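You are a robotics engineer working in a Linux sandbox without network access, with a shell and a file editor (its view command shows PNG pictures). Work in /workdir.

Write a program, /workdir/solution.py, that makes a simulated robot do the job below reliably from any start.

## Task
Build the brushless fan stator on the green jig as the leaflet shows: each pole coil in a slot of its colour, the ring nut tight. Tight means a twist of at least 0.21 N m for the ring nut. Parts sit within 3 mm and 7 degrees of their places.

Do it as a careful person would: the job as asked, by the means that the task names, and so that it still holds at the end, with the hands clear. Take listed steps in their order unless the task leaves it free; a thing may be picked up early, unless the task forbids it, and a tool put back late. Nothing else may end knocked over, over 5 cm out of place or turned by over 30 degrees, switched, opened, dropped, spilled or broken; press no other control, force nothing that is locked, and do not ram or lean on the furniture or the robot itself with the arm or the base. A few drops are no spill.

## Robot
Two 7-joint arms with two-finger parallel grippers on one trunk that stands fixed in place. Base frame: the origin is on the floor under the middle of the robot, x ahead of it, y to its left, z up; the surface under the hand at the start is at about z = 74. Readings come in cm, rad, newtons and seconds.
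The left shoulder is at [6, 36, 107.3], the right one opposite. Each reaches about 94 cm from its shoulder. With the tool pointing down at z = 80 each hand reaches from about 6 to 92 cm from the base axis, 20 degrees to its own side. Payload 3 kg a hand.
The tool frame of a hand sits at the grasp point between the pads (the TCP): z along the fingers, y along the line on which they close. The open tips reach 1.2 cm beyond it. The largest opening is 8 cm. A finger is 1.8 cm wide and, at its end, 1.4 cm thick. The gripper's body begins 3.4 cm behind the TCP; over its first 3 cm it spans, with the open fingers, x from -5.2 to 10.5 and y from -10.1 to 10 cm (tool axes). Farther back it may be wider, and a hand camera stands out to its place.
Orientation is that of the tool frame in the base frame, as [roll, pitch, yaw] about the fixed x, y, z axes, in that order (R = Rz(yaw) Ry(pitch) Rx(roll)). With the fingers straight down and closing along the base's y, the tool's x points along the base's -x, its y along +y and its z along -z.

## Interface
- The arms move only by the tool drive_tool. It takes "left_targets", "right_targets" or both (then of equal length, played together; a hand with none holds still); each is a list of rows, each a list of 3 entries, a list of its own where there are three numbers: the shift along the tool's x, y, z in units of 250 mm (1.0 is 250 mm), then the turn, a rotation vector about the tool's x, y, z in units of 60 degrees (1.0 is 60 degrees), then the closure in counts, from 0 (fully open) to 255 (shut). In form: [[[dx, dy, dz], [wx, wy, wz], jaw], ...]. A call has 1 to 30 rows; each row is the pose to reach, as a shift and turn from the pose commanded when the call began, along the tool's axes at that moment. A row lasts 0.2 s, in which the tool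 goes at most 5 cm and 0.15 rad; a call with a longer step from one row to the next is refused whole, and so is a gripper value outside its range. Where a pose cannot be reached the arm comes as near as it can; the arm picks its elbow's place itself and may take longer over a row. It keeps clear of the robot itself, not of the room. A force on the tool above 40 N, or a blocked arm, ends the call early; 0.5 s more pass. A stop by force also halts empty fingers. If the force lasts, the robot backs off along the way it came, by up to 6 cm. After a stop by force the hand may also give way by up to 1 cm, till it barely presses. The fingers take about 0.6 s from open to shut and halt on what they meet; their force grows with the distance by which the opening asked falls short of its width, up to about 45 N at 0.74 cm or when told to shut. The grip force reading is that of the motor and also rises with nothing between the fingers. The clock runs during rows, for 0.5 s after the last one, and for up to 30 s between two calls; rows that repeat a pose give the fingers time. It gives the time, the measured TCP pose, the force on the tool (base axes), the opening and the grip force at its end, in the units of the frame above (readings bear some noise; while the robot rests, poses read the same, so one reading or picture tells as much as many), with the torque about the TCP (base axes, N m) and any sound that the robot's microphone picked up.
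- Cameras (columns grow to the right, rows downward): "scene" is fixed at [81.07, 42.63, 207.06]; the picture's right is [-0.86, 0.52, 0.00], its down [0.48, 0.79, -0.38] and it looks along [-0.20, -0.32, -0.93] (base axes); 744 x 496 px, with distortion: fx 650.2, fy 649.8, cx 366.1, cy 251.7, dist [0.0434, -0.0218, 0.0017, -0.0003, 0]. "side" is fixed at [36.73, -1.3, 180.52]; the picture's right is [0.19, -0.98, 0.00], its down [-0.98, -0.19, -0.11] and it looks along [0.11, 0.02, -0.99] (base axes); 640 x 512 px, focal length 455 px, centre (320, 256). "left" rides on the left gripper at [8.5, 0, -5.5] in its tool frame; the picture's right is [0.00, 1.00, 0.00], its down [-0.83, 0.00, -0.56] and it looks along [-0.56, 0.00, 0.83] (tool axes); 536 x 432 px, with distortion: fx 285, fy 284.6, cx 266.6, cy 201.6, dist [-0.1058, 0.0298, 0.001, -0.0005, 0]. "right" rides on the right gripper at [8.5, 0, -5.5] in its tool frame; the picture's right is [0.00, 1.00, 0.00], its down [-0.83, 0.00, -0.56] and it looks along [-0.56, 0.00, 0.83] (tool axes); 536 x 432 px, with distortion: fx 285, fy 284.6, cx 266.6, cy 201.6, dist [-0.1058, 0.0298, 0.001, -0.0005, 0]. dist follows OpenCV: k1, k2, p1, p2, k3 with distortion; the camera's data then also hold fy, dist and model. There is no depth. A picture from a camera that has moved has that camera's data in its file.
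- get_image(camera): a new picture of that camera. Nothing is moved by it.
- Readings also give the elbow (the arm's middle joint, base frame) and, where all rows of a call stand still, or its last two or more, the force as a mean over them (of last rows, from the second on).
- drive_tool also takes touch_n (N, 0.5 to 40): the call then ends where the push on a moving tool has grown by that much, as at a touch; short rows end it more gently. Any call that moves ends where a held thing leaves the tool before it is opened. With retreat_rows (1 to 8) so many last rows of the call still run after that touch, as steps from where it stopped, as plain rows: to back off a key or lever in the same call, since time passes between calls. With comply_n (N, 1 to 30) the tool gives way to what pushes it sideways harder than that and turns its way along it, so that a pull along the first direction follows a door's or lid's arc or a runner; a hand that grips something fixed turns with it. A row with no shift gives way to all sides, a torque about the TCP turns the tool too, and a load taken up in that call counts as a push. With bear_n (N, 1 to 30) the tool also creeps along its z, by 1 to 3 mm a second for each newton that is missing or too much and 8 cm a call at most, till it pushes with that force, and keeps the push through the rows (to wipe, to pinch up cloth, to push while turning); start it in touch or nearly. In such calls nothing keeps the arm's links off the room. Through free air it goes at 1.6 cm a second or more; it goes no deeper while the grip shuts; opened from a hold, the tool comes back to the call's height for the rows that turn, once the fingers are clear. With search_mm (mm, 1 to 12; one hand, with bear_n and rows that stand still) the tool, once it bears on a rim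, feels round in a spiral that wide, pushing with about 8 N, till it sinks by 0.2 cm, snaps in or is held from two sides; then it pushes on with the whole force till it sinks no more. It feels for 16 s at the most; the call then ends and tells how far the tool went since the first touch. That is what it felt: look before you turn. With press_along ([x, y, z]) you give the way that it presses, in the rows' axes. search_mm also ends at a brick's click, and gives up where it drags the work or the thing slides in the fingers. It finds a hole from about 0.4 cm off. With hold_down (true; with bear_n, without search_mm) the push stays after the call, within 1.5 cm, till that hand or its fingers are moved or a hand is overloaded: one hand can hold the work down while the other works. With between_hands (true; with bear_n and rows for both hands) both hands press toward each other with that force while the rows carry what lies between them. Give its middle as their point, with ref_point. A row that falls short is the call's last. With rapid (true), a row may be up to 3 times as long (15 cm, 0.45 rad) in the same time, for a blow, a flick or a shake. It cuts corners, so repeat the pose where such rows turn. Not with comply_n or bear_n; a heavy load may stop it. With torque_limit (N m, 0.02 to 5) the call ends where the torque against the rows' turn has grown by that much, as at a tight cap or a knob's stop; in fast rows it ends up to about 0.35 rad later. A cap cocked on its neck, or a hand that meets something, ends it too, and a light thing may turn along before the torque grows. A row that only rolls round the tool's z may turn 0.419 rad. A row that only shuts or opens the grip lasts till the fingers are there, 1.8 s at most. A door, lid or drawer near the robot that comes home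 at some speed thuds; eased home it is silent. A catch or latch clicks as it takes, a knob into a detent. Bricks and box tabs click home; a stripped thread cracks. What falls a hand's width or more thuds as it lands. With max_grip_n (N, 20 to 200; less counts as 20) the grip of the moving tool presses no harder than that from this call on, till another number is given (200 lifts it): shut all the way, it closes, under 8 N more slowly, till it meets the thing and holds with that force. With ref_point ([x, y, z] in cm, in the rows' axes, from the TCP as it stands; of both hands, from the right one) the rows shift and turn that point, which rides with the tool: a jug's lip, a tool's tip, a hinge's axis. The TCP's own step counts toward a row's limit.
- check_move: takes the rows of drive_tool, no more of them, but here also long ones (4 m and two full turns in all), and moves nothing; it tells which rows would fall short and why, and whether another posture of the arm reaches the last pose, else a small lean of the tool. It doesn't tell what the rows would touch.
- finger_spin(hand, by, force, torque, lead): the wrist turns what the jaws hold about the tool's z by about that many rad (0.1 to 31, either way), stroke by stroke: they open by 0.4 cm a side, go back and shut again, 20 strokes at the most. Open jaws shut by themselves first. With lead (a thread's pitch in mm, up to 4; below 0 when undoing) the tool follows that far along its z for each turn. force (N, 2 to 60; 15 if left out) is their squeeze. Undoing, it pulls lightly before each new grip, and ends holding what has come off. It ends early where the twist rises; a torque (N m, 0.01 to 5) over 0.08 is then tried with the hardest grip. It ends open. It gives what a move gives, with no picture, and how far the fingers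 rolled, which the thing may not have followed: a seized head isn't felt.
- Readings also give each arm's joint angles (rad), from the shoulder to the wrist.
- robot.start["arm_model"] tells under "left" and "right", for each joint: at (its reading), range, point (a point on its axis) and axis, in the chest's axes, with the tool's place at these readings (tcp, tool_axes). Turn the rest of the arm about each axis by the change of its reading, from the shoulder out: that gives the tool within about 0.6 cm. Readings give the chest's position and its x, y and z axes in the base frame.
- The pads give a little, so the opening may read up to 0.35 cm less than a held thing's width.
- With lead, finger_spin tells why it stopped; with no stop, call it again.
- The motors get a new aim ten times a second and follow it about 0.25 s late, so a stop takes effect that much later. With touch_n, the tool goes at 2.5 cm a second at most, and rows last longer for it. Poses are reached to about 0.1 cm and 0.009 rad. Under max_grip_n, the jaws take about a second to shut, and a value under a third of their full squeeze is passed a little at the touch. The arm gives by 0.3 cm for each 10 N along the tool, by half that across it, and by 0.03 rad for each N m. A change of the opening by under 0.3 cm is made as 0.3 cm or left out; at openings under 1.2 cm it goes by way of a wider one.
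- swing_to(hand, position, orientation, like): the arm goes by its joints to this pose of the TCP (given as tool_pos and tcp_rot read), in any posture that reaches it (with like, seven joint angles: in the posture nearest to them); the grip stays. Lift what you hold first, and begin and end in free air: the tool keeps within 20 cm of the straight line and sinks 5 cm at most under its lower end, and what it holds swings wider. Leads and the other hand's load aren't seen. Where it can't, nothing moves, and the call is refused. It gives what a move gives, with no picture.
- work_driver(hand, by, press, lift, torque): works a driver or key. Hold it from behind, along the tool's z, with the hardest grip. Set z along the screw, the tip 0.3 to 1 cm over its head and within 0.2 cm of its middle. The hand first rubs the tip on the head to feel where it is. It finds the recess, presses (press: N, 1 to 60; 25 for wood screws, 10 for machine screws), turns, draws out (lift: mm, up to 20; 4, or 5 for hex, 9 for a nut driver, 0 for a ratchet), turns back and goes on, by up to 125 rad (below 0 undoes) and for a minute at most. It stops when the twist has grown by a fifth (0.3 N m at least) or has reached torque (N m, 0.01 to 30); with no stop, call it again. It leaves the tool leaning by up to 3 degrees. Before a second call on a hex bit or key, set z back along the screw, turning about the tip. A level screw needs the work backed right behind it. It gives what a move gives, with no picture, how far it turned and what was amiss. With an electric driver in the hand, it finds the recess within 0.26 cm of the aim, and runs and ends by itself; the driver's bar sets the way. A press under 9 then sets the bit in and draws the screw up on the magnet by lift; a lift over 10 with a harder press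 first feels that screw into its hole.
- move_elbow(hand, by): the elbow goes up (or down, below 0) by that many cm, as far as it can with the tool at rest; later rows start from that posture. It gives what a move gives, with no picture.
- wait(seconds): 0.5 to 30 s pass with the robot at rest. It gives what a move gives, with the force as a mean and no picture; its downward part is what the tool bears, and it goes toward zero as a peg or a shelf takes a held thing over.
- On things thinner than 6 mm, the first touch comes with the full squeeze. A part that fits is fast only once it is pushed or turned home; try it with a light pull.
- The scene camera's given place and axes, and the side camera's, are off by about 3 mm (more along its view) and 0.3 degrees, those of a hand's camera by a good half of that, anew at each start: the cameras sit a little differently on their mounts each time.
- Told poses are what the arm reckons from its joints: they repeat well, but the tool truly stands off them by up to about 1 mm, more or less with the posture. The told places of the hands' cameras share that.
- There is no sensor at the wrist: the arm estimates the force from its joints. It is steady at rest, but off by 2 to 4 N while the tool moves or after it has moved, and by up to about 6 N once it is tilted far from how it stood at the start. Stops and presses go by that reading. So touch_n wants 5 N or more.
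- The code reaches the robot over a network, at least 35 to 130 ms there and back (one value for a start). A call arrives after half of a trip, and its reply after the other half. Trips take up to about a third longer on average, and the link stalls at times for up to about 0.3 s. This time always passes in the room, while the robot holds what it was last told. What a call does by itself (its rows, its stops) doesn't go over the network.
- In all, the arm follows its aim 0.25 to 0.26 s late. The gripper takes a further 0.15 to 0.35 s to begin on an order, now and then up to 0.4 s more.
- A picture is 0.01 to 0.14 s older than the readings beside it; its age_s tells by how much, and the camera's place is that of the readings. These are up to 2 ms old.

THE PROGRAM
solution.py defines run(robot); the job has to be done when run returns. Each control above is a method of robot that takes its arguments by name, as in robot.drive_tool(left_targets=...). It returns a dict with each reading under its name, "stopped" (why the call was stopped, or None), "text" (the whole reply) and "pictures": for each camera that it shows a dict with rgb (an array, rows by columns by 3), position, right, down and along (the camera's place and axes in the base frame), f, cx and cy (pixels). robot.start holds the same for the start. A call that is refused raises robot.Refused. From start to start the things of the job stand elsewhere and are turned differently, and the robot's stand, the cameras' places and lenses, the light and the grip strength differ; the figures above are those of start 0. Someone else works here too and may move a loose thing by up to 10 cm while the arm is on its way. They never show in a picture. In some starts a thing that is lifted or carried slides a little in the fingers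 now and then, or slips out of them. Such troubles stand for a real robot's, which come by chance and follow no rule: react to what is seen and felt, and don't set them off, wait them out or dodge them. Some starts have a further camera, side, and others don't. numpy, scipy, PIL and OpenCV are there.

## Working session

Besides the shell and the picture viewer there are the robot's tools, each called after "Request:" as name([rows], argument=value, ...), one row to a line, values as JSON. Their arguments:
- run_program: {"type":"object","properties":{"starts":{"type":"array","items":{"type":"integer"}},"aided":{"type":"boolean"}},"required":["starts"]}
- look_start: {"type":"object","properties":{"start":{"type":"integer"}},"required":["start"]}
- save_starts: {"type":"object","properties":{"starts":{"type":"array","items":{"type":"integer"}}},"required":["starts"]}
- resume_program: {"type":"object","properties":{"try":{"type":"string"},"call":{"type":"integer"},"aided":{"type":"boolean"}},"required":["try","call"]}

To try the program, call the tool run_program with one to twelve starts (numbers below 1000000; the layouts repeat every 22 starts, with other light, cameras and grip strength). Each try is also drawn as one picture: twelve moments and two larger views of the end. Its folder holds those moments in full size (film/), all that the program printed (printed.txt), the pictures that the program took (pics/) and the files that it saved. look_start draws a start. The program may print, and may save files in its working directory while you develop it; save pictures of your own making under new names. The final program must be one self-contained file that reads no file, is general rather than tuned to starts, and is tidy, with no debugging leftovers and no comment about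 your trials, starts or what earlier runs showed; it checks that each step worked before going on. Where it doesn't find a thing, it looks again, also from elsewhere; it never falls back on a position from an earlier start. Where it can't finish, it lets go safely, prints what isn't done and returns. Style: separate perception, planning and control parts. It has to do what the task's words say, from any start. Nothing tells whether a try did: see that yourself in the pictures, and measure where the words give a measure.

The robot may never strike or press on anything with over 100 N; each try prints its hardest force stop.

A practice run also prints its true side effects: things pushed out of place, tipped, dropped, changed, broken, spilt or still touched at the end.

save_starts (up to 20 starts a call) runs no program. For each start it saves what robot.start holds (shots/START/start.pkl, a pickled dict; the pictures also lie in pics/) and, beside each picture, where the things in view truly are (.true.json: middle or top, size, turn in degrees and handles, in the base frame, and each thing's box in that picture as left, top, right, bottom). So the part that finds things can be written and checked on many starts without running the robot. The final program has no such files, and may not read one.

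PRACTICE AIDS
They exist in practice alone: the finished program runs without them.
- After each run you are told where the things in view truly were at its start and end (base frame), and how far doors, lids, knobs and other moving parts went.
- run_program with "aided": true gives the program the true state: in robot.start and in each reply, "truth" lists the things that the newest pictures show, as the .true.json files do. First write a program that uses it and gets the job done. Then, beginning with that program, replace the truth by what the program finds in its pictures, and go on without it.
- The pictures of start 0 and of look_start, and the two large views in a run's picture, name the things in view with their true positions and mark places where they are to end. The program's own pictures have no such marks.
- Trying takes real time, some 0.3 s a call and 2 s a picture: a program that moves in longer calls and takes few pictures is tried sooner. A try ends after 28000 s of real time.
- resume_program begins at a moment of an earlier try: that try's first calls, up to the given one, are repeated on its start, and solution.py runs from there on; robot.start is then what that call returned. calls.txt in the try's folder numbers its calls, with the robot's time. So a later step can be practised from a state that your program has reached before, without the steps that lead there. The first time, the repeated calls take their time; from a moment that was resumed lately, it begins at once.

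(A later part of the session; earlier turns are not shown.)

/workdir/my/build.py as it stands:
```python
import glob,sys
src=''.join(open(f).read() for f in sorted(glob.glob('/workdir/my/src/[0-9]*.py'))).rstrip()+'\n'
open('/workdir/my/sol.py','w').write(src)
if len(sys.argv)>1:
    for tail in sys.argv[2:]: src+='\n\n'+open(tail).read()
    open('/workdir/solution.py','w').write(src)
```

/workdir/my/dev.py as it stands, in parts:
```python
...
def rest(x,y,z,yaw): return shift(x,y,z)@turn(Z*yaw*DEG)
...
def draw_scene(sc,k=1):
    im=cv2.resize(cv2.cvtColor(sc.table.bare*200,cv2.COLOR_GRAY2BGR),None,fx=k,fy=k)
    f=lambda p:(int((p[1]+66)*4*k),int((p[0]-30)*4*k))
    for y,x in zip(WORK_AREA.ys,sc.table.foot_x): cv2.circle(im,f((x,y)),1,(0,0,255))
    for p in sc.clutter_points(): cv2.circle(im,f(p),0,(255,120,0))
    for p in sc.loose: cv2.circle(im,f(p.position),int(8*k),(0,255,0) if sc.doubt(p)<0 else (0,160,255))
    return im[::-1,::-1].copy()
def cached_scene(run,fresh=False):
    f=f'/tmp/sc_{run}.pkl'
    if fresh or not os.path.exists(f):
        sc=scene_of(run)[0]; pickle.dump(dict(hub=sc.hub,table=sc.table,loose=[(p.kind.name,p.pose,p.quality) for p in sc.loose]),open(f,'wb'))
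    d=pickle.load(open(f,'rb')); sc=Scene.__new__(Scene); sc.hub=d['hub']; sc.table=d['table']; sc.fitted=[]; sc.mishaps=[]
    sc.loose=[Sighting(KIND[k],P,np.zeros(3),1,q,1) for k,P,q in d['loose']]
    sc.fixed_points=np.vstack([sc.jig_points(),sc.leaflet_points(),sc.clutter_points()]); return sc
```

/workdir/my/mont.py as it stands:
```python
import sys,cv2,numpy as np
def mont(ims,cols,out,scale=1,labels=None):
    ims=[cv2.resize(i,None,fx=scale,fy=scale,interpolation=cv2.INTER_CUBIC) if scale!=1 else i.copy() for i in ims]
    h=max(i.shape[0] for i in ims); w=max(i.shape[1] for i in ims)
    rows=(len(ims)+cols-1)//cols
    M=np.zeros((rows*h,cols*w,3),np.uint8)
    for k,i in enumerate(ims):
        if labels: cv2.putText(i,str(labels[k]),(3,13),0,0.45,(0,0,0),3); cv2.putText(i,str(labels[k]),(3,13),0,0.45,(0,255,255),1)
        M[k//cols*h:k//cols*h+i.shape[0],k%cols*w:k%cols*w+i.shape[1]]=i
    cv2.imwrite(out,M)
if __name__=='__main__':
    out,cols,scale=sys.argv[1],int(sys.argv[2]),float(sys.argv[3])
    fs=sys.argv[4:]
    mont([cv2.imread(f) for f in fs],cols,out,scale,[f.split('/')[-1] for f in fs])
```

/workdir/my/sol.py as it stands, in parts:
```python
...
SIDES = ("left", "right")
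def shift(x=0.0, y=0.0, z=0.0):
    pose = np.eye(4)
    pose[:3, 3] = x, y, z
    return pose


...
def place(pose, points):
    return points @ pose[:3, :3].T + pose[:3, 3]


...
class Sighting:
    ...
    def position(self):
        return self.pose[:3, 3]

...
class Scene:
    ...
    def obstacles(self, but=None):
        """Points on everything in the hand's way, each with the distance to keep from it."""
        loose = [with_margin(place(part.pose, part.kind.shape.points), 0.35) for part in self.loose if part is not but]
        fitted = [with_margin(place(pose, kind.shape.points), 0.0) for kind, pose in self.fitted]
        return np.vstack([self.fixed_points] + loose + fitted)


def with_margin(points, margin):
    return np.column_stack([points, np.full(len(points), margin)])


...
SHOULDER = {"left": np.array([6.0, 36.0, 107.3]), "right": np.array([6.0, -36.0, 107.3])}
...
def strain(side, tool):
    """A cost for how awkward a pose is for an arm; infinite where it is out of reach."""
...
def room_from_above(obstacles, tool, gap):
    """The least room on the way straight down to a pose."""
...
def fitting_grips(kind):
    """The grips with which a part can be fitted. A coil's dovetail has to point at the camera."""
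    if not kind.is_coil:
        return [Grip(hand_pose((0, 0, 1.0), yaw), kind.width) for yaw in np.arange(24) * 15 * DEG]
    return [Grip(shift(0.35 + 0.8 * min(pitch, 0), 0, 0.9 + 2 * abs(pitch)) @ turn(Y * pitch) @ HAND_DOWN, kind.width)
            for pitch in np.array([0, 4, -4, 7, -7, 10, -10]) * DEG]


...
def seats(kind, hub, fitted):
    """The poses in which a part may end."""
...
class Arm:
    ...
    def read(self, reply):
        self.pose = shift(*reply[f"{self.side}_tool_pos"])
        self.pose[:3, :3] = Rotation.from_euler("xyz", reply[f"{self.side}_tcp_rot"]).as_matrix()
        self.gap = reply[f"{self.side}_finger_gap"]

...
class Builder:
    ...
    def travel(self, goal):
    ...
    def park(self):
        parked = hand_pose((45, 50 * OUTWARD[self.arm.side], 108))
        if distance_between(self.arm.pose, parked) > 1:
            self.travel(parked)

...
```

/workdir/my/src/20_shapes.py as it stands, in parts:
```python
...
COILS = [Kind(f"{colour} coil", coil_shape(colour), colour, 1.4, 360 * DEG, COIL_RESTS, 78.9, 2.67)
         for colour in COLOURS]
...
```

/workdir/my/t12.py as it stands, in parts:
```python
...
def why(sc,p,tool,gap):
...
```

```bash
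cd /workdir/my; python3 rep.py 013 | cut -c1-200; grep -n "yellow\|revise" /workdir/runs/013_start8/log.txt | sed -n 12,30p | cut -c1-260
```

```text
== 013_start5 778 c311 END
  SLID 164 c65  hold pic17 (0.45 0.02 1.52|tip -9.9) q0.77 (75.67 -6.03 83.82|-0 0 -90) TRUE [75.6, -6.0, 83.8] y-90.0 t1 cpu 0 exp [  0.46   1.24 -10.  ]
   191 c81 PRINT Setback with the yellow coil: stopped in row 11 (left hand): the held thing left the tool; the commanded pose is now the measured one
   252 c111 PRINT Setback with the yellow coil: stopped in row 6 (left hand): the held thing left the tool; the commanded pose is now the measured one
   363 c168 PRINT Setback with the blue coil: stopped in row 12 (right hand): the held thing left the tool; the commanded pose is now the measured one
   459 c222 PRINT Setback with the nylon spacer: the left arm fell short
   546 c276  FELT driver board True
   580 c299  FELT ring nut True
   774 c310  NUT 84.54807744940766 TRUE [75.7, -2.0, 84.3] y167.0 t0 TRUE [75.7, -2.0, 82.9] y90.0 t0
  plan rR rL> rL rL yL yL yL> yL> yR bR bR bR cR nL nR dR rR
  holds 7,-2 -1,28 -8,4 -3,-5 -5,1 -13,6 -4,2 -3,-6 -4,2 -4,-2
  seen .72 .82 .75 .77 .80 .79 .74 .79 .79 .76 .80 .75 .74 .74 .74 .65 .71 .80 .81 .48 .65 .80 .68 .64 seated .76 .70 .77 .72 .72 .71 .84 .45 .52 .35
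== 013_start8 1307 c340 END
   75 c31 PRINT Setback with the red coil: the fingers didn't get hold of it
   1301 c337 PRINT Stopped: the yellow coil couldn't be fitted. Not done: fit the yellow coil, fit the blue coil, fit the blue coil, fit the clamp disc, fit the nylon spacer
  plan rL rL rL> rL yL yL> yL> yL> yL> yL> yL> yL> yL> yL> yL> yL> yL> yL> yL> yL> yL> yL> yL> yL> yL> yL> yL> yL> yL>
  holds 4,-3 2,-3 -1,-3
  seen .74 .73 .73 .80 .53 .75 .66 .73 .79 .69 .70 .69 .69 .69 .70 .69 .69 .70 .69 .70 .69 .69 .70 .69 .69 .69 .70 .68 .69 .70 .70 .69 .69 seated .72 .75 .75
== 013_start9 674 c264 END
   108 c47 PRINT Setback with the red coil: the fingers didn't get hold of it
  SLID 199 c87  hold pic21 (0.20 -0.04 2.06|tip 6.5) q0.77 (62.30 -10.06 83.45|-0 3 151) TRUE [62.4, -10.1, 83.4] y150.0 t5 cpu 0 exp [ 0.12  1.33 10.  ]
   279 c125 PRINT Setback with the blue coil: stopped in row 7 (left hand): the held thing left the tool; the commanded pose is now the measured one
   462 c229  DONE pic43 driver board q0.73 [ 0.04 -0.06  0.02] 6deg TRUE [65.7, -12.1, 82.9] y84.0 t0
   496 c252  FELT ring nut True
   670 c263  NUT 84.51683858713577 TRUE [65.7, -12.0, 84.3] y-32.0 t0 TRUE [65.7, -12.1, 82.9] y83.0 t0
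  plan rR rL rL> rL yL yR bL bL bL> bL cL nR dR rR
  holds 7,-4 -1,-4 8,73 -2,-7 -3,-1 0,-5 -5,0 4,-5 0,3 -11,4
  seen .83 .80 .73 .66 .77 .76 .78 .75 .72 .74 .75 .75 .80 .71 .80 .91 seated .77 .71 .72 .76 .69 .74 .85 .57 .73 .47
== 013_start17 716 c301 END
   320 c157 PRINT Setback with the clamp disc: it doesn't go down the shaft
   376 c193 PRINT Setback with the nylon spacer: it doesn't go down the shaft
   404 c211 PRINT Setback with the nylon spacer: it doesn't go down the shaft
   492 c268 PRINT Setback with the ring nut: it doesn't go down the shaft
   712 c300  NUT 84.60313091847625 TRUE [65.7, -17.0, 84.3] y107.0 t0 TRUE [65.7, -17.0, 82.9] y149.0 t0
  plan rR rR yR yR bR bL> bL cR cR nR nR nR dR rR rR
  holds 6,-3 -9,2 -4,2 3,-4 1,-3 7,-3 5,2 -10,7 -12,6 14,-12 1,-3 0,-3 -7,-2 -3,-1
  seen .78 .77 .80 .77 .76 .75 .80 .73 .79 .74 .75 .68 .66 .78 .95 .95 seated .77 .75 .75 .74 .73 .76 .81 .40 .72 .70
41:243 c100  revise pic24 ['(60.76 19.08 75.49|0 -0 128) q0.69 TRUE [60.7, 19.1, 75.5] y128.0 t0'] cpu 2
45:256 c107 CHOOSE yellow coil (60.00 20.00 75.49|-0 -0 120) left stage pick (59.85 20.26 76.04|180 0 120) w2.7 goal (60.00 20.00 75.49|-0 -0 120) cpu 79
46:288 c110  revise pic25 ['(60.01 20.01 75.49|-0 -0 120) q0.70 TRUE [60.0, 20.0, 75.5] y120.0 t0'] cpu 2
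50:301 c117 CHOOSE yellow coil (60.00 20.00 75.49|-0 -0 120) left stage pick (59.85 20.26 76.04|180 0 120) w2.7 goal (60.00 20.00 75.49|-0 -0 120) cpu 82
51:334 c120  revise pic26 ['(60.00 20.00 75.49|-0 -0 120) q0.69 TRUE [59.9, 20.0, 75.5] y120.0 t0'] cpu 2
55:346 c127 CHOOSE yellow coil (60.00 20.00 75.49|-0 -0 120) left stage pick (59.85 20.26 76.04|180 0 120) w2.7 goal (60.00 20.00 75.49|-0 -0 120) cpu 85
56:379 c130  revise pic27 ['(59.99 20.01 75.49|-0 -0 121) q0.69 TRUE [59.9, 20.0, 75.5] y120.0 t0'] cpu 2
60:391 c137 CHOOSE yellow coil (60.00 20.00 75.49|-0 -0 120) left stage pick (59.85 20.26 76.04|180 0 120) w2.7 goal (60.00 20.00 75.49|-0 -0 120) cpu 83
61:424 c140  revise pic28 ['(60.00 20.05 75.49|-0 -0 120) q0.69 TRUE [59.9, 20.0, 75.5] y119.0 t0'] cpu 2
65:436 c147 CHOOSE yellow coil (60.00 20.00 75.49|-0 -0 120) left stage pick (59.85 20.26 76.04|180 0 120) w2.7 goal (60.00 20.00 75.49|-0 -0 120) cpu 97
66:468 c150  revise pic29 ['(60.00 19.96 75.49|-0 -0 120) q0.70 TRUE [60.0, 20.0, 75.5] y120.0 t0'] cpu 2
70:482 c157 CHOOSE yellow coil (60.00 20.00 75.49|-0 -0 120) left stage pick (59.85 20.26 76.04|180 0 120) w2.7 goal (60.00 20.00 75.49|-0 -0 120) cpu 102
71:514 c160  revise pic30 ['(60.00 20.01 75.49|-0 -0 120) q0.69 TRUE [60.0, 20.0, 75.5] y120.0 t0'] cpu 2
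75:528 c167 CHOOSE yellow coil (60.00 20.00 75.49|-0 -0 120) left stage pick (59.85 20.26 76.04|180 0 120) w2.7 goal (60.00 20.00 75.49|-0 -0 120) cpu 101
76:560 c170  revise pic31 ['(59.99 19.99 75.49|-0 -0 120) q0.69 TRUE [59.9, 20.0, 75.5] y120.0 t0'] cpu 2
80:574 c177 CHOOSE yellow coil (60.00 20.00 75.49|-0 -0 120) left stage pick (59.85 20.26 76.04|180 0 120) w2.7 goal (60.00 20.00 75.49|-0 -0 120) cpu 98
81:606 c180  revise pic32 ['(60.03 19.95 75.49|-0 -0 120) q0.70 TRUE [60.0, 19.9, 75.5] y120.0 t0'] cpu 2
85:619 c187 CHOOSE yellow coil (60.00 20.00 75.49|-0 -0 120) left stage pick (59.85 20.26 76.04|180 0 120) w2.7 goal (60.00 20.00 75.49|-0 -0 120) cpu 90
86:652 c190  revise pic33 ['(60.04 19.99 75.49|-0 -0 120) q0.69 TRUE [60.0, 20.0, 75.5] y120.0 t0'] cpu 2
```

```bash
cd /workdir/my; grep -A200 "CHOOSE clamp" /workdir/runs/013_start17/log.txt | grep -v "revise\|CHOOSE" | cut -c1-170 | head -60; grep bearings /workdir/runs/013_start17/log.txt | cut -c1-200
```

```text
306 c149  feel False [ 0.08 -0.02 -0.03] z75.67
307 c150  grasp gap 2.41 (0.05 0.00 0.99|tip 0.0)
312 c152  hold pic31 (0.10 0.03 1.01|tip 0.4) q0.79 (65.80 -17.04 86.85|0 -0 30) TRUE [65.7, -17.1, 86.9] y129.0 t0 cpu 0
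320 c157  feel True [-0.04  0.03  2.86] z84.86
320 c157 PRINT Setback with the clamp disc: it doesn't go down the shaft
327 c160  feel True [0.03 0.05 0.17] z75.68
337 c167  feel False [ 0.08  0.03 -0.02] z75.68
338 c168  grasp gap 2.52 (0.05 0.00 0.98|tip 0.0)
341 c170  hold pic33 (-0.05 0.02 1.05|tip 0.7) q0.78 (65.78 -16.96 86.89|0 -1 30) TRUE [65.7, -17.1, 86.9] y129.0 t0 cpu 0
350 c175  feel False [0.04 0.06 0.08] z82.08
353 c178  DONE pic34 clamp disc q0.81 [ 0.02 -0.1   0.16] 0deg TRUE [65.7, -17.0, 80.3] y129.0 t0
364 c185  feel False [0.02 0.01 0.02] z75.62
365 c186  grasp gap 2.52 (0.02 0.00 1.02|tip 0.0)
368 c188  hold pic37 (-0.10 0.02 1.08|tip 2.6) q0.45 (65.76 -16.94 86.92|2 -2 30) TRUE [65.7, -17.0, 87.0] y-70.0 t1 cpu 0
376 c193  feel True [-0.03  0.01  2.48] z84.86
376 c193 PRINT Setback with the nylon spacer: it doesn't go down the shaft
383 c196  feel True [ 0.01 -0.02  0.17] z75.65
393 c203  feel False [-0.05 -0.02 -0.  ] z75.60
394 c204  grasp gap 2.48 (-0.05 0.00 0.98|tip 0.0)
397 c206  hold pic39 (0.09 0.01 0.86|tip -0.3) q0.46 (65.81 -16.98 87.17|-0 0 0) TRUE [65.8, -16.9, 87.0] y-99.0 t0 cpu 0
404 c211  feel True [0.12 0.06 4.45] z86.61
404 c211 PRINT Setback with the nylon spacer: it doesn't go down the shaft
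411 c214  feel True [0.07 0.   0.29] z75.55
420 c221  feel False [-0.04  0.02 -0.  ] z75.60
421 c222  grasp gap 2.48 (-0.00 0.00 1.01|tip 0.0)
424 c224  hold pic41 (0.01 0.02 0.98|tip 1.1) q0.42 (65.85 -16.99 87.11|0 -1 0) TRUE [65.8, -17.0, 87.1] y-99.0 t1 cpu 0
433 c229  feel True [-0.02  0.06  0.33] z82.61
436 c232  DONE pic42 nylon spacer q0.40 [ 0.   -0.02  0.03] 0deg TRUE [65.7, -17.0, 81.6] y-100.0 t0
441 c235  feel False [0.02 0.03 0.05] z82.65
444 c237  feel True [0.   0.   0.51] z82.51
447 c239  FELT nylon spacer True
454 c244  feel False [ 0.04 -0.01 -0.  ] z75.70
455 c245  grasp gap 2.26 (0.02 0.00 1.02|tip 0.0)
459 c247  hold pic44 (0.02 0.02 0.99|tip 0.4) q0.70 (65.72 -16.96 86.89|0 -1 -30) TRUE [65.6, -17.0, 86.9] y150.0 t1 cpu 0
467 c252  feel True [0.02 0.03 0.31] z83.90
470 c255  DONE pic45 driver board q0.72 [ 0.05 -0.01 -0.  ] 0deg TRUE [65.7, -17.0, 82.9] y150.0 t0
480 c260  feel False [ 0.03  0.03 -0.05] z75.68
482 c261  grasp gap 2.92 (0.02 0.00 0.96|tip 0.0)
485 c263  hold pic47 (-0.05 0.02 0.94|tip -0.2) q0.80 (65.81 -16.98 86.99|-1 -0 0) TRUE [65.8, -17.0, 87.0] y-116.0 t0 cpu 0
492 c268  feel True [-0.01  0.    0.69] z86.73
492 c268 PRINT Setback with the ring nut: it doesn't go down the shaft
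499 c271  feel False [0.02 0.01 0.23] z75.70
508 c278  feel False [0.03 0.02 0.09] z75.82
510 c279  grasp gap 2.92 (0.02 0.00 1.08|tip 0.0)
514 c281  hold pic49 (-0.01 0.02 1.07|tip 0.8) q0.78 (65.95 -16.94 86.91|1 0 -120) TRUE [65.8, -16.9, 86.9] y124.0 t0 cpu 0
521 c286  feel True [0.03 0.02 0.26] z86.43
524 c289  DONE pic50 ring nut q0.70 [ 0.01 -0.    0.04] 1deg TRUE [65.7, -17.0, 85.4] y124.0 t0
528 c292  feel False [-0.02  0.02  0.09] z86.34
531 c294  feel True [0.  0.  0.3] z86.34
597 c295  spin (65.74 -16.98 85.85|180 0 69) False t: 597.0 fingers rolled: 17.628 strokes: 7
661 c296  spin (65.71 -17.00 85.43|-180 0 69) False t: 661.4 fingers rolled: 15.708 strokes: 6
709 c297 STOP the twist at the wrist rose to the torque asked for
709 c297  spin (65.75 -17.03 85.34|180 -0 179) True t: 709.0 fingers rolled: 4.922 strokes: 5 stopped: the twist at the wrist rose to the torque asked for
712 c300  NUT 84.60313091847625 TRUE [65.7, -17.0, 84.3] y107.0 t0 TRUE [65.7, -17.0, 82.9] y149.0 t0
712 c300 PRINT The stator is built and its ring nut is tight.
716 c301 END
57 c23 bearings {'left': '(65.68 -17.00 79.60|0 0 90)', 'right': '(65.78 -17.03 79.60|0 0 90)'} [[-0.11, -0.0, 0.14], [0.12, 0.03, -0.15]] driver board 0.82 [ 65. -38.]|red coil 0.82 [ 55. -25.]|yello
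```

```bash
cd /workdir/my; grep "bearings" /workdir/runs/013_start8/log.txt | cut -c1-700; sed -n 2,40p /workdir/runs/013_start8/log.txt | grep "CHOOSE\|DONE\|PRINT\|revise" | cut -c1-200; echo; grep -A8 "CHOOSE driver" /workdir/runs/013_start9/log.txt | cut -c1-200; echo;  grep -B8 -A1 "fell short" /workdir/runs/013_start5/log.txt | cut -c1-200
```

```text
56 c23 bearings {'left': '(65.74 3.02 79.60|0 0 90)', 'right': '(65.57 2.97 79.60|0 0 90)'} [[0.19, -0.2, -0.22], [-0.02, 0.03, -0.05]] driver board 0.72 [ 72. -15.]|red coil 0.81 [66. 36.]|yellow coil 0.74 [46. 19.]|yellow coil 0.68 [60. 19.]|blue coil 0.65 [79. 21.]|clamp disc 0.73 [50. -4.]|red coil 0.71 [57. 27.]|blue coil 0.64 [53. 11.]|red coil 0.53 [ 75. -53.]|ring nut 0.86 [ 62. -16.]|nylon spacer 0.69 [56. -9.] cpu 10
56 c23 CHOOSE red coil (66.10 35.80 75.49|0 -0 3) left final pick (66.45 35.82 76.39|180 0 -177) w2.7 goal (65.74 -1.00 78.90|0 0 -90) cpu 0
68 c28  revise pic11 ['(66.31 35.76 75.49|-0 -0 2) q0.74 TRUE [66.3, 35.7, 75.5] y3.0 t0'] cpu 2
75 c31 PRINT Setback with the red coil: the fingers didn't get hold of it
80 c35  revise pic12 ['(67.33 41.30 75.49|0 0 -1) q0.73 TRUE [67.3, 41.3, 75.5] y0.0 t0', '(57.51 26.63 75.49|-0 0 143) q0.73 TRUE [57.4, 26.7, 75.5] y141.0 t0'] cpu 4
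80 c35 CHOOSE red coil (57.51 26.63 75.49|-0 0 143) left final pick (57.28 26.81 76.53|-180 4 -37) w2.7 goal (65.74 -1.00 78.90|0 0 -90) cpu 0
93 c39  revise pic13 ['(57.40 26.72 75.49|0 -0 141) q0.80 TRUE [57.4, 26.7, 75.5] y141.0 t0', '(67.22 40.76 75.49|0 -0 -3) q0.53 TRUE [67.3, 41.3, 75.5] y0.0 t0'] cpu 3
122 c53  DONE pic15 red coil q0.72 [ 0.05  0.02 -0.  ] 0deg TRUE [65.7, -1.0, 78.9] y-90.0 t0
126 c55  revise pic16 ['(67.34 41.32 75.49|0 0 -0) q0.75 TRUE [67.3, 41.3, 75.5] y0.0 t0'] cpu 1
126 c55 CHOOSE red coil (67.34 41.32 75.49|0 0 -0) left stage pick (67.34 41.32 76.39|-180 0 90) w4.0 goal (68.00 34.00 75.49|0 0 30) cpu 4
136 c58  revise pic17 ['(67.33 41.34 75.49|0 -0 -1) q0.66 TRUE [67.3, 41.3, 75.5] y0.0 t0'] cpu 1
150 c65 CHOOSE red coil (68.00 34.00 75.49|0 0 30) left final pick (68.30 34.17 76.53|180 -4 -150) w2.7 goal (65.74 7.04 78.90|0 0 90) cpu 0
156 c68  revise pic18 ['(68.01 34.00 75.49|-0 0 31) q0.73 TRUE [68.0, 34.0, 75.5] y30.0 t0'] cpu 2
180 c82  DONE pic20 red coil q0.75 [-0.01 -0.05 -0.07] 0deg TRUE [65.7, 7.0, 78.9] y90.0 t0
180 c82 CHOOSE yellow coil (46.24 19.01 75.49|-0 -0 -40) left final pick (46.51 18.78 76.39|-180 0 140) w2.7 goal (69.22 1.01 78.90|0 0 -30) cpu 0
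186 c85  revise pic21 ['(46.25 18.94 75.49|-0 -0 -41) q0.79 TRUE [46.2, 18.9, 75.5] y-40.0 t0'] cpu 2
209 c97  DONE pic23 yellow coil q0.75 [ 0.    0.01 -0.04] 1deg TRUE [69.2, 1.0, 78.9] y-30.0 t0
209 c97 CHOOSE yellow coil (60.72 19.12 75.49|-0 -0 128) left stage pick (60.54 19.36 76.04|180 0 128) w2.7 goal (60.00 20.00 75.49|-0 -0 120) cpu 72

437 c213 CHOOSE driver board (70.19 -33.26 74.70|0 -0 45) right final pick (70.19 -33.26 75.70|180 0 -120) w2.2 goal (65.59 -12.02 82.90|0 0 30) cpu 0
441 c216  revise pic41 ['(70.19 -33.20 74.70|0 -0 45) q0.80 TRUE [70.1, -33.2, 74.7] y105.0 t0'] cpu 1
445 c218  feel False [0.04 0.01 0.05] z75.75
446 c219  grasp gap 2.28 (0.01 0.00 1.04|tip 0.0)
451 c221  hold pic42 (0.01 0.01 1.07|tip 0.6) q0.65 (65.79 -12.06 87.02|0 -1 29) TRUE [65.7, -12.1, 87.0] y83.0 t0 cpu 0
459 c226  feel True [ 0.05 -0.02  0.29] z83.96
462 c229  DONE pic43 driver board q0.73 [ 0.04 -0.06  0.02] 6deg TRUE [65.7, -12.1, 82.9] y84.0 t0
462 c229 CHOOSE ring nut (58.23 -20.94 74.73|-0 -0 -1) right final pick (58.23 -20.94 75.73|-180 -0 -121) w2.9 goal (65.59 -12.02 85.40|0 0 0) cpu 0
466 c232  revise pic44 ['(58.21 -20.97 74.73|0 -0 10) q0.91 TRUE [58.2, -21.0, 74.7] y-16.0 t0'] cpu 0

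428 c207  grasp gap 2.5 (-0.01 0.00 1.03|tip 0.0)
433 c209  hold pic45 (-0.05 0.00 1.05|tip 0.9) q0.80 (75.68 -2.01 86.94|1 -1 0) TRUE [75.6, -2.0, 86.9] y-131.0 t1 cpu 0
438 c211  feel False [-0.03  0.03  0.03] z82.03
442 c214  DONE pic46 clamp disc q0.84 [-0.03 -0.08  0.11] 1deg TRUE [75.7, -2.1, 80.3] y-132.0 t0
442 c214 CHOOSE nylon spacer (71.85 8.05 74.60|0 -0 -0) left final pick (71.85 8.05 75.60|180 -0 90) w2.4 goal (75.69 -2.02 81.60|0 0 -0) cpu 0
452 c218  revise pic47 ['(71.77 8.15 74.60|-0 0 1) q0.81 TRUE [71.8, 8.1, 74.6] y-110.0 t0', '(68.38 -4.06 75.28|171 90 164) q0.48 TRUE [71.8, 8.1, 74.6] y-110.0 t0'] cpu 0
456 c220  feel False [ 0.06 -0.01  0.01] z75.61
457 c221  grasp gap 2.52 (0.01 0.00 1.00|tip 0.0)
459 c222 PRINT Setback with the nylon spacer: the left arm fell short
465 c225  feel False [0.05 0.02 0.17] z75.57
```

```bash
cd /workdir/my; sed -n 218,226p /workdir/runs/013_start5/calls.txt | cut -c1-330; grep -A3 "fell short" /workdir/runs/013_start5/log.txt | cut -c1-200; cat > t15.py <<'EOF'
from dev import *
from t12 import why
sc=cached_scene('013_start8'); sc.hub=rest(65.74,3.02,79.6,90)
for k,P in ((COILS[0],rest(65.74,-1,78.9,-90)),(COILS[0],rest(65.74,7.04,78.9,90)),(COILS[1],rest(69.22,1.01,78.9,-30))): sc.fitted.append((k,P))
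print([(q.kind.name,q.position.round(0).tolist(),round(q.quality,2)) for q in sc.loose])
p=min(sc.loose,key=lambda p:np.linalg.norm(p.position[:2]-(60,20))); ob=sc.obstacles(but=p)
for seat in seats(p.kind,sc.hub,sc.fitted):
    for g in fitting_grips(p.kind):
        T=seat@g.pose; print([round(strain(s,T),2) for s in SIDES],round(room_from_above(ob,T,g.width),2),why(sc,p,T,g.width)[0][:2], round(room_from_above(with_margin(np.vstack([place(P,k.shape.points) for k,P in sc.fitted]),0),T,g.width),2))
cv2.imwrite('a.png',draw_scene(sc,1.5))
EOF
python3 t15.py
```

```text
218 451.9 s get_image
219 453.7 s drive_tool
220 455.6 s drive_tool
221 456.8 s drive_tool
222 459.0 s drive_tool
223 460.3 s drive_tool
224 462.9 s drive_tool
225 464.7 s drive_tool
226 466.0 s drive_tool
459 c222 PRINT Setback with the nylon spacer: the left arm fell short
465 c225  feel False [0.05 0.02 0.17] z75.57
467 c227 CHOOSE nylon spacer (66.00 10.00 74.60|0 0 30) right final pick (66.00 10.00 75.60|-180 0 -105) w2.4 goal (75.69 -2.02 81.60|0 0 30) cpu 0
478 c231  revise pic48 ['(66.08 9.96 74.60|0 -0 1) q0.65 TRUE [66.1, 10.0, 74.6] y-80.0 t0'] cpu 0
[('driver board', [72.0, -15.0, 75.0], np.float64(0.72)), ('red coil', [66.0, 36.0, 75.0], np.float64(0.81)), ('yellow coil', [46.0, 19.0, 75.0], np.float64(0.74)), ('yellow coil', [60.0, 19.0, 75.0], np.float64(0.68)), ('blue coil', [79.0, 21.0, 75.0], np.float64(0.65)), ('clamp disc', [50.0, -4.0, 75.0], np.float64(0.73)), ('red coil', [57.0, 27.0, 75.0], np.float64(0.71)), ('blue coil', [53.0, 11.0, 75.0], np.float64(0.64)), ('red coil', [75.0, -53.0, 75.0], np.float64(0.53)), ('ring nut', [62.0, -16.0, 75.0], np.float64(0.86)), ('nylon spacer', [56.0, -9.0, 75.0], np.float64(0.69))]
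[np.float64(1.19), np.float64(0.33)] -0.11 [] 0.15
[np.float64(1.33), np.float64(0.45)] -0.2 [] 0.24
[np.float64(1.33), np.float64(0.49)] -0.15 [] 0.22
[np.float64(1.43), np.float64(0.54)] -0.18 [] 0.19
[np.float64(1.44), np.float64(0.61)] -0.17 [] 0.26
[np.float64(1.54), np.float64(0.63)] -0.23 [(np.float64(0.18), 'jig', 'pad', 0.8), (np.float64(0.18), 'jig', 'pad', 0.8)] 0.12
[np.float64(1.55), np.float64(0.73)] -0.17 [] 0.22
```

```bash
cd /workdir/my; cat > tail_a.py <<'EOF'
def run(robot):
    print(robot.start["text"][:900])
    r = robot.wait(seconds=1.0); print(r["left_tool_pos"], r["left_tcp_rot"])
EOF
python3 build.py run tail_a.py
```

```text
(no output)
```

Request:
resume_program(try="013_start5", call=222)

```text
start 5: the program ran to its end; ended at 461 s after 1 calls; force stops 0; side effects: pole spacer is still touched; picture: runs/014_start5/film.png
truly, at the start (base frame, cm): red pole coil middle [68.4, -12.5, 75.5], turned -77.0 degrees; yellow pole coil middle [70.8, 21.2, 75.5], turned -19.0 degrees; blue pole coil middle [54.9, 15.3, 75.5], turned 140.0 degrees; red pole coil middle [85.5, 0.7, 75.5], turned -159.0 degrees; yellow pole coil middle [84.6, 24.1, 75.5], turned 33.0 degrees; blue pole coil middle [60.7, 6.2, 75.5], turned 141.0 degrees; clamp disc middle [52.7, -22.5, 74.7], turned -131.0 degrees; nylon spacer middle [71.8, 8.1, 74.6], turned -110.0 degrees; driver board middle [80.4, -23.7, 74.7], turned 80.0 degrees; ring nut middle [70.3, -28.4, 74.7], turned -175.0 degrees; spares box lid flap middle [54.7, 31.9, 74.1], turned to 0.0 degrees (shut 90.0, open 0.0); stator hub middle [75.7, -2.0, 80.0], turned -90.0 degrees
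truly, at the end (base frame, cm): red pole coil middle [75.6, 2.1, 78.9], turned 92.0 degrees; yellow pole coil middle [79.1, -4.2, 78.9], turned -35.0 degrees; blue pole coil middle [79.2, -0.1, 78.9], turned 30.0 degrees; red pole coil middle [75.8, -6.2, 78.9], turned -87.0 degrees; yellow pole coil middle [72.2, 0.0, 78.9], turned 149.0 degrees; blue pole coil middle [72.2, -4.1, 78.9], turned -150.0 degrees; clamp disc middle [75.7, -2.1, 80.3], turned -132.0 degrees; nylon spacer middle [73.4, 4.0, 85.5], turned -110.0 degrees; driver board middle [81.5, -24.1, 74.7], turned 88.0 degrees; ring nut middle [70.3, -28.4, 74.7], turned -175.0 degrees; stator hub middle [75.7, -2.1, 80.0], turned -90.0 degrees; leaflet middle [104.5, -2.3, 87.3], turned -89.0 degrees; spares box lid flap middle [54.7, 31.9, 74.1], turned to 0.0 degrees (shut 90.0, open 0.0); spares box left lid wing middle [65.3, 41.2, 74.1], turned to 0.0 degrees (shut 90.0, open 0.0); top cover middle [71.9, -47.5, 76.0], turned -90.0 degrees; spares box lid middle [54.7, 41.5, 74.1], turned to 0.0 degrees (shut 90.0, open 0.0)
truly, parts that move: spares box lid flap turns from 90 (shut) to 0 (open) degrees: 0 at the start, 0 to 0 on the way, 0 at the end; spares box right lid wing turns from 90 (shut) to 0 (open) degrees: 0 at the start, 0 to 0 on the way, 0 at the end; spares box lid turns from 90 (shut) to 0 (open) degrees: 0 at the start, 0 to 0 on the way, 0 at the end; spares box right back ear turns from 90 (shut) to 0 (open) degrees: 0 at the start, 0 to 0 on the way, 0 at the end; spares box left lid wing turns from 90 (shut) to 0 (open) degrees: 0 at the start, 0 to 0 on the way, 0 at the end; spares box left back ear turns from 90 (shut) to 0 (open) degrees: 0 at the start, 0 to 0 on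 the way, 0 at the end; spares box back wall turns from 90 (shut) to 0 (open) degrees: -0 at the start, -0 to -0 on the way, -0 at the end; spares box right side turns from 90 (shut) to 0 (open) degrees: 0 at the start, 0 to 0 on the way, 0 at the end
t: 459.0
left_tool_pos: [73.34, 3.96, 86.54]
left_tcp_rot: [3.138, -0.004, 1.566]
left_wrist_force: [-0.7, 0.6, -1.2]
left_torque: [0.0, 0.18, 0.14]
left_finger_gap: 2.52
left_finger_force: 27.5
left_joint angles: [2.855, -1.548, -1.6, 1.222, -1.543, 1.552, -0.641]
left_elbow: [38.59, 37.0, 107.8]
left hand out of reach, approached as far as the arm can: row 7 (row 7: joint 1 at its end (1 is at the shoulder); short by 2.1 cm and 0.0 rad)
right_tool_pos: [45.1, -49.99, 108.13]
right_tcp_rot: [-3.14, -0.007, -3.136]
right_wrist_force: [-3.3, -0.3, -1.2]
right_torque: [0.17, -0.52, 0.05]
right_finger_gap: 3.91
right_finger_force: 0.0
right_joint angles: [-0.377, -0.407, 0.033, 2.464, 0.01, 1.089, -0.358]
right_elbow: [1.49, -33.9, 139.61]
left joints allow a turn about the tool's z of: [2.967, -2.618]
chest position: [0.02, 0.01, 107.29]
chest axes: [[1.0, 0.0001, 0.0001], [-0.0001, 1.0, 0
[73.38, 3.97, 86.53] [3.14, -0.002, 1.569]
```

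```bash
cd /workdir/my; grep "CHOOSE\|PRINT\|revise\|DONE" /workdir/runs/013_start5/log.txt | sed -n 4,48p | cut -c1-175
```

```text
109 c42 CHOOSE red coil (85.47 0.53 75.49|0 -0 -158) left stage pick (85.10 0.56 77.23|167 -23 -5) w3.7 goal (62.00 -10.00 75.49|0 0 -90) cpu 5
128 c47  revise pic14 ['(85.49 0.69 75.49|0 -0 -159) q0.82 TRUE [85.5, 0.7, 75.5] y-159.0 t0'] cpu 1
146 c54 CHOOSE red coil (62.00 -10.00 75.49|0 0 -90) left final pick (62.00 -10.21 76.74|180 10 90) w2.7 goal (75.69 -6.04 78.90|0 0 -90) cpu 0
150 c57  revise pic15 ['(62.72 -9.65 75.49|-0 -0 -122) q0.75 TRUE [62.7, -9.7, 75.5] y-121.0 t0'] cpu 1
150 c57 CHOOSE red coil (62.72 -9.65 75.49|-0 -0 -122) left final pick (62.61 -9.83 76.74|-180 10 58) w2.7 goal (75.69 -6.04 78.90|0 0 -90) cpu 0
155 c60  revise pic16 ['(62.72 -9.65 75.49|-0 0 -121) q0.77 TRUE [62.7, -9.7, 75.5] y-121.0 t0'] cpu 1
177 c74  DONE pic18 red coil q0.70 [-0.07  0.01 -0.03] 1deg TRUE [75.6, -6.0, 78.9] y-90.0 t0
177 c74 CHOOSE yellow coil (70.78 20.96 75.49|0 0 -19) left final pick (71.11 20.85 76.39|180 -0 161) w2.7 goal (72.22 -0.00 78.90|0 0 150) cpu 0
182 c77  revise pic19 ['(70.79 21.22 75.49|-0 0 -19) q0.80 TRUE [70.8, 21.2, 75.5] y-19.0 t0'] cpu 1
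191 c81 PRINT Setback with the yellow coil: stopped in row 11 (left hand): the held thing left the tool; the commanded pose is now the measured one
197 c85  revise pic20 ['(84.57 23.99 75.49|-0 0 32) q0.79 TRUE [84.6, 24.1, 75.5] y33.0 t0', '(71.06 15.85 75.49|-0 -0 -68) q0.74 TRUE [71.1, 15.9, 75.5] y-68.0 t0'] cpu 3
197 c85 CHOOSE yellow coil (84.57 23.99 75.49|-0 0 32) left final pick (84.81 24.15 76.53|-180 4 -148) w2.7 goal (72.22 -0.00 78.90|0 0 150) cpu 0
204 c88  revise pic21 ['(84.65 24.13 75.49|-0 0 33) q0.79 TRUE [84.6, 24.1, 75.5] y33.0 t0'] cpu 1
233 c104  DONE pic23 yellow coil q0.77 [-0.06  0.03 -0.06] 1deg TRUE [72.2, 0.0, 78.9] y150.0 t0
233 c104 CHOOSE yellow coil (71.06 15.85 75.49|-0 -0 -68) left stage pick (71.06 15.85 76.04|-180 0 112) w2.7 goal (68.00 18.00 75.49|0 0 30) cpu 4
243 c107  revise pic24 ['(71.07 15.89 75.49|-0 0 -68) q0.79 TRUE [71.1, 15.9, 75.5] y-68.0 t0'] cpu 2
252 c111 PRINT Setback with the yellow coil: stopped in row 6 (left hand): the held thing left the tool; the commanded pose is now the measured one
256 c115  revise pic25 ['(70.56 16.54 75.49|-0 0 -55) q0.76 TRUE [70.6, 16.5, 75.5] y-55.0 t0'] cpu 2
256 c115 CHOOSE yellow coil (70.56 16.54 75.49|-0 0 -55) left stage pick (70.56 16.54 76.04|-180 0 125) w2.7 goal (68.00 18.00 75.49|0 0 30) cpu 4
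266 c118  revise pic26 ['(70.55 16.54 75.49|-0 0 -55) q0.80 TRUE [70.6, 16.5, 75.5] y-55.0 t0'] cpu 2
282 c125 CHOOSE yellow coil (68.00 18.00 75.49|0 0 30) right final pick (68.18 18.11 76.74|180 10 -150) w2.7 goal (79.17 -4.03 78.90|0 0 -30) cpu 0
292 c129  revise pic27 ['(68.01 17.94 75.49|0 0 30) q0.75 TRUE [68.0, 18.0, 75.5] y30.0 t0'] cpu 1
316 c143  DONE pic29 yellow coil q0.72 [ 0.02 -0.04 -0.07] 0deg TRUE [79.1, -4.1, 78.9] y-30.0 t0
316 c143 CHOOSE blue coil (60.73 6.14 75.49|0 -0 141) right final pick (60.46 6.36 76.39|180 0 -39) w2.7 goal (72.21 -4.02 78.90|0 0 -150) cpu 0
324 c147  revise pic30 ['(60.77 6.09 75.49|0 0 141) q0.74 TRUE [60.7, 6.2, 75.5] y141.0 t0', '(54.97 15.21 75.49|-0 0 138) q0.74 TRUE [54.9, 15.3, 75.5] y140.0 t0'] cpu 3
349 c161  DONE pic32 blue coil q0.72 [-0.03 -0.13 -0.26] 2deg TRUE [72.3, -4.1, 78.9] y-150.0 t0
349 c161 CHOOSE blue coil (54.97 15.21 75.49|-0 0 138) right final pick (54.82 15.34 76.74|-180 10 -42) w2.7 goal (79.18 -0.01 78.90|0 0 30) cpu 0
354 c164  revise pic33 ['(54.93 15.19 75.49|0 0 140) q0.74 TRUE [54.9, 15.3, 75.5] y140.0 t0'] cpu 1
363 c168 PRINT Setback with the blue coil: stopped in row 12 (right hand): the held thing left the tool; the commanded pose is now the measured one
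369 c172  revise pic34 [] cpu 0
370 c174  revise pic35 [] cpu 0
374 c176  revise pic36 [] cpu 0
379 c178  revise pic37 [] cpu 0
381 c180  revise pic38 [] cpu 0
383 c182  revise pic39 [] cpu 0
386 c184  revise pic40 ['(74.05 -23.91 75.49|-0 -0 113) q0.65 TRUE [74.0, -23.9, 75.5] y112.0 t0'] cpu 2
386 c184 CHOOSE blue coil (74.05 -23.91 75.49|-0 -0 113) right final pick (73.96 -23.71 76.74|-180 10 -67) w2.7 goal (79.18 -0.01 78.90|0 0 30) cpu 0
393 c187  revise pic41 ['(74.00 -24.00 75.49|0 0 112) q0.71 TRUE [74.0, -23.9, 75.5] y112.0 t0'] cpu 2
419 c201  DONE pic43 blue coil q0.71 [ 0.1  -0.04 -0.17] 1deg TRUE [79.2, -0.1, 78.9] y30.0 t0
419 c201 CHOOSE clamp disc (52.67 -22.41 74.70|-0 0 1) right final pick (52.67 -22.41 75.70|180 -0 -119) w2.5 goal (75.69 -2.02 80.30|0 0 -0) cpu 0
424 c204  revise pic44 ['(52.78 -22.50 74.70|0 -0 -0) q0.80 TRUE [52.7, -22.5, 74.7] y-131.0 t0'] cpu 0
442 c214  DONE pic46 clamp disc q0.84 [-0.03 -0.08  0.11] 1deg TRUE [75.7, -2.1, 80.3] y-132.0 t0
442 c214 CHOOSE nylon spacer (71.85 8.05 74.60|0 -0 -0) left final pick (71.85 8.05 75.60|180 -0 90) w2.4 goal (75.69 -2.02 81.60|0 0 -0) cpu 0
452 c218  revise pic47 ['(71.77 8.15 74.60|-0 0 1) q0.81 TRUE [71.8, 8.1, 74.6] y-110.0 t0', '(68.38 -4.06 75.28|171 90 164) q0.48 TRUE [71.8, 8.1, 74.6] y-110.0 t0'] cpu 0
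459 c222 PRINT Setback with the nylon spacer: the left arm fell short
```

View /workdir/runs/013_start5/film.png

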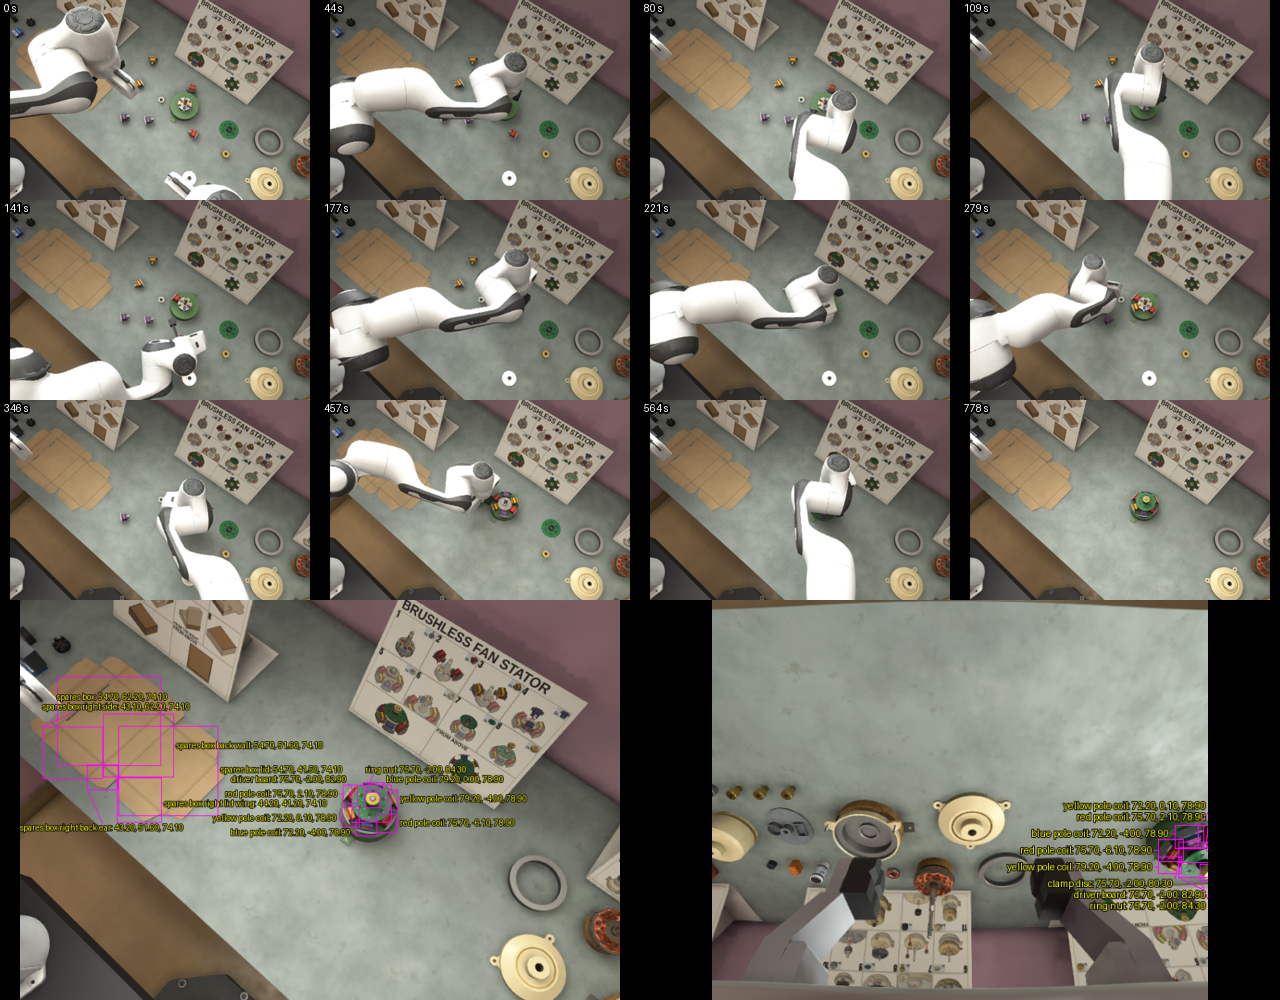

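```bash
cd /workdir/my; cat > tail_a.py <<'EOF'
def run(robot):
    b = Builder(robot); b.park(); b.arm = arm = b.arms["left"]
    def show(tag):
        r = robot.wait(seconds=0.5); e = np.array(r["left_elbow"]); S = SHOULDER["left"]
        q = r["left_joint angles"]
        print(tag, r["t"], arm.pose[:3, 3].round(0), np.round(q, 1).tolist(), e.round(0))
    def E(x, y, z, *e):
        p = shift(x, y, z); p[:3, :3] = Rotation.from_euler("xyz", e, degrees=True).as_matrix(); return p
    def go(tag, p):
        try: b.travel(p)
        except Setback as s: print("SETBACK", s)
        show(tag)
    def seq(fix):
        for i, p in enumerate([E(85.1, .56, 89, 167, -23, -5), E(62, -10, 86, 167, -23, 63), E(62, -10, 88, 180, 10, 58), E(75.7, -6, 89, 180, 10, 90), E(71, 21, 86, 180, 0, 161), E(72, 0, 89, 180, 0, -30),
                  E(84.8, 24, 86, 180, 4, -148), E(68, 18, 86, 180, 0, -150)]):
            go(i, p)
            if fix and i in (1, 5):
                r = arm.read(robot.move_elbow(hand="left", by=25)); show(" up")
        b.park(); show("park")
        go("unpark", E(71.8, 8, 86, 180, 0, 90))
    seq(False)
    r = robot.move_elbow(hand="left", by=25); arm.read(r); show("up")
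    b.park(); show("park")
    r = robot.swing_to(hand="left", position=[45, 50, 108], orientation=[np.pi, 0, np.pi], like=robot.start["left_joint angles"]); arm.read(r); show("swing")
    print([l for l in r["text"].split("\n") if not l.startswith(("left_", "right_", "chest"))])
    seq(True)
EOF
python3 build.py run tail_a.py
```

```text
(no output)
```

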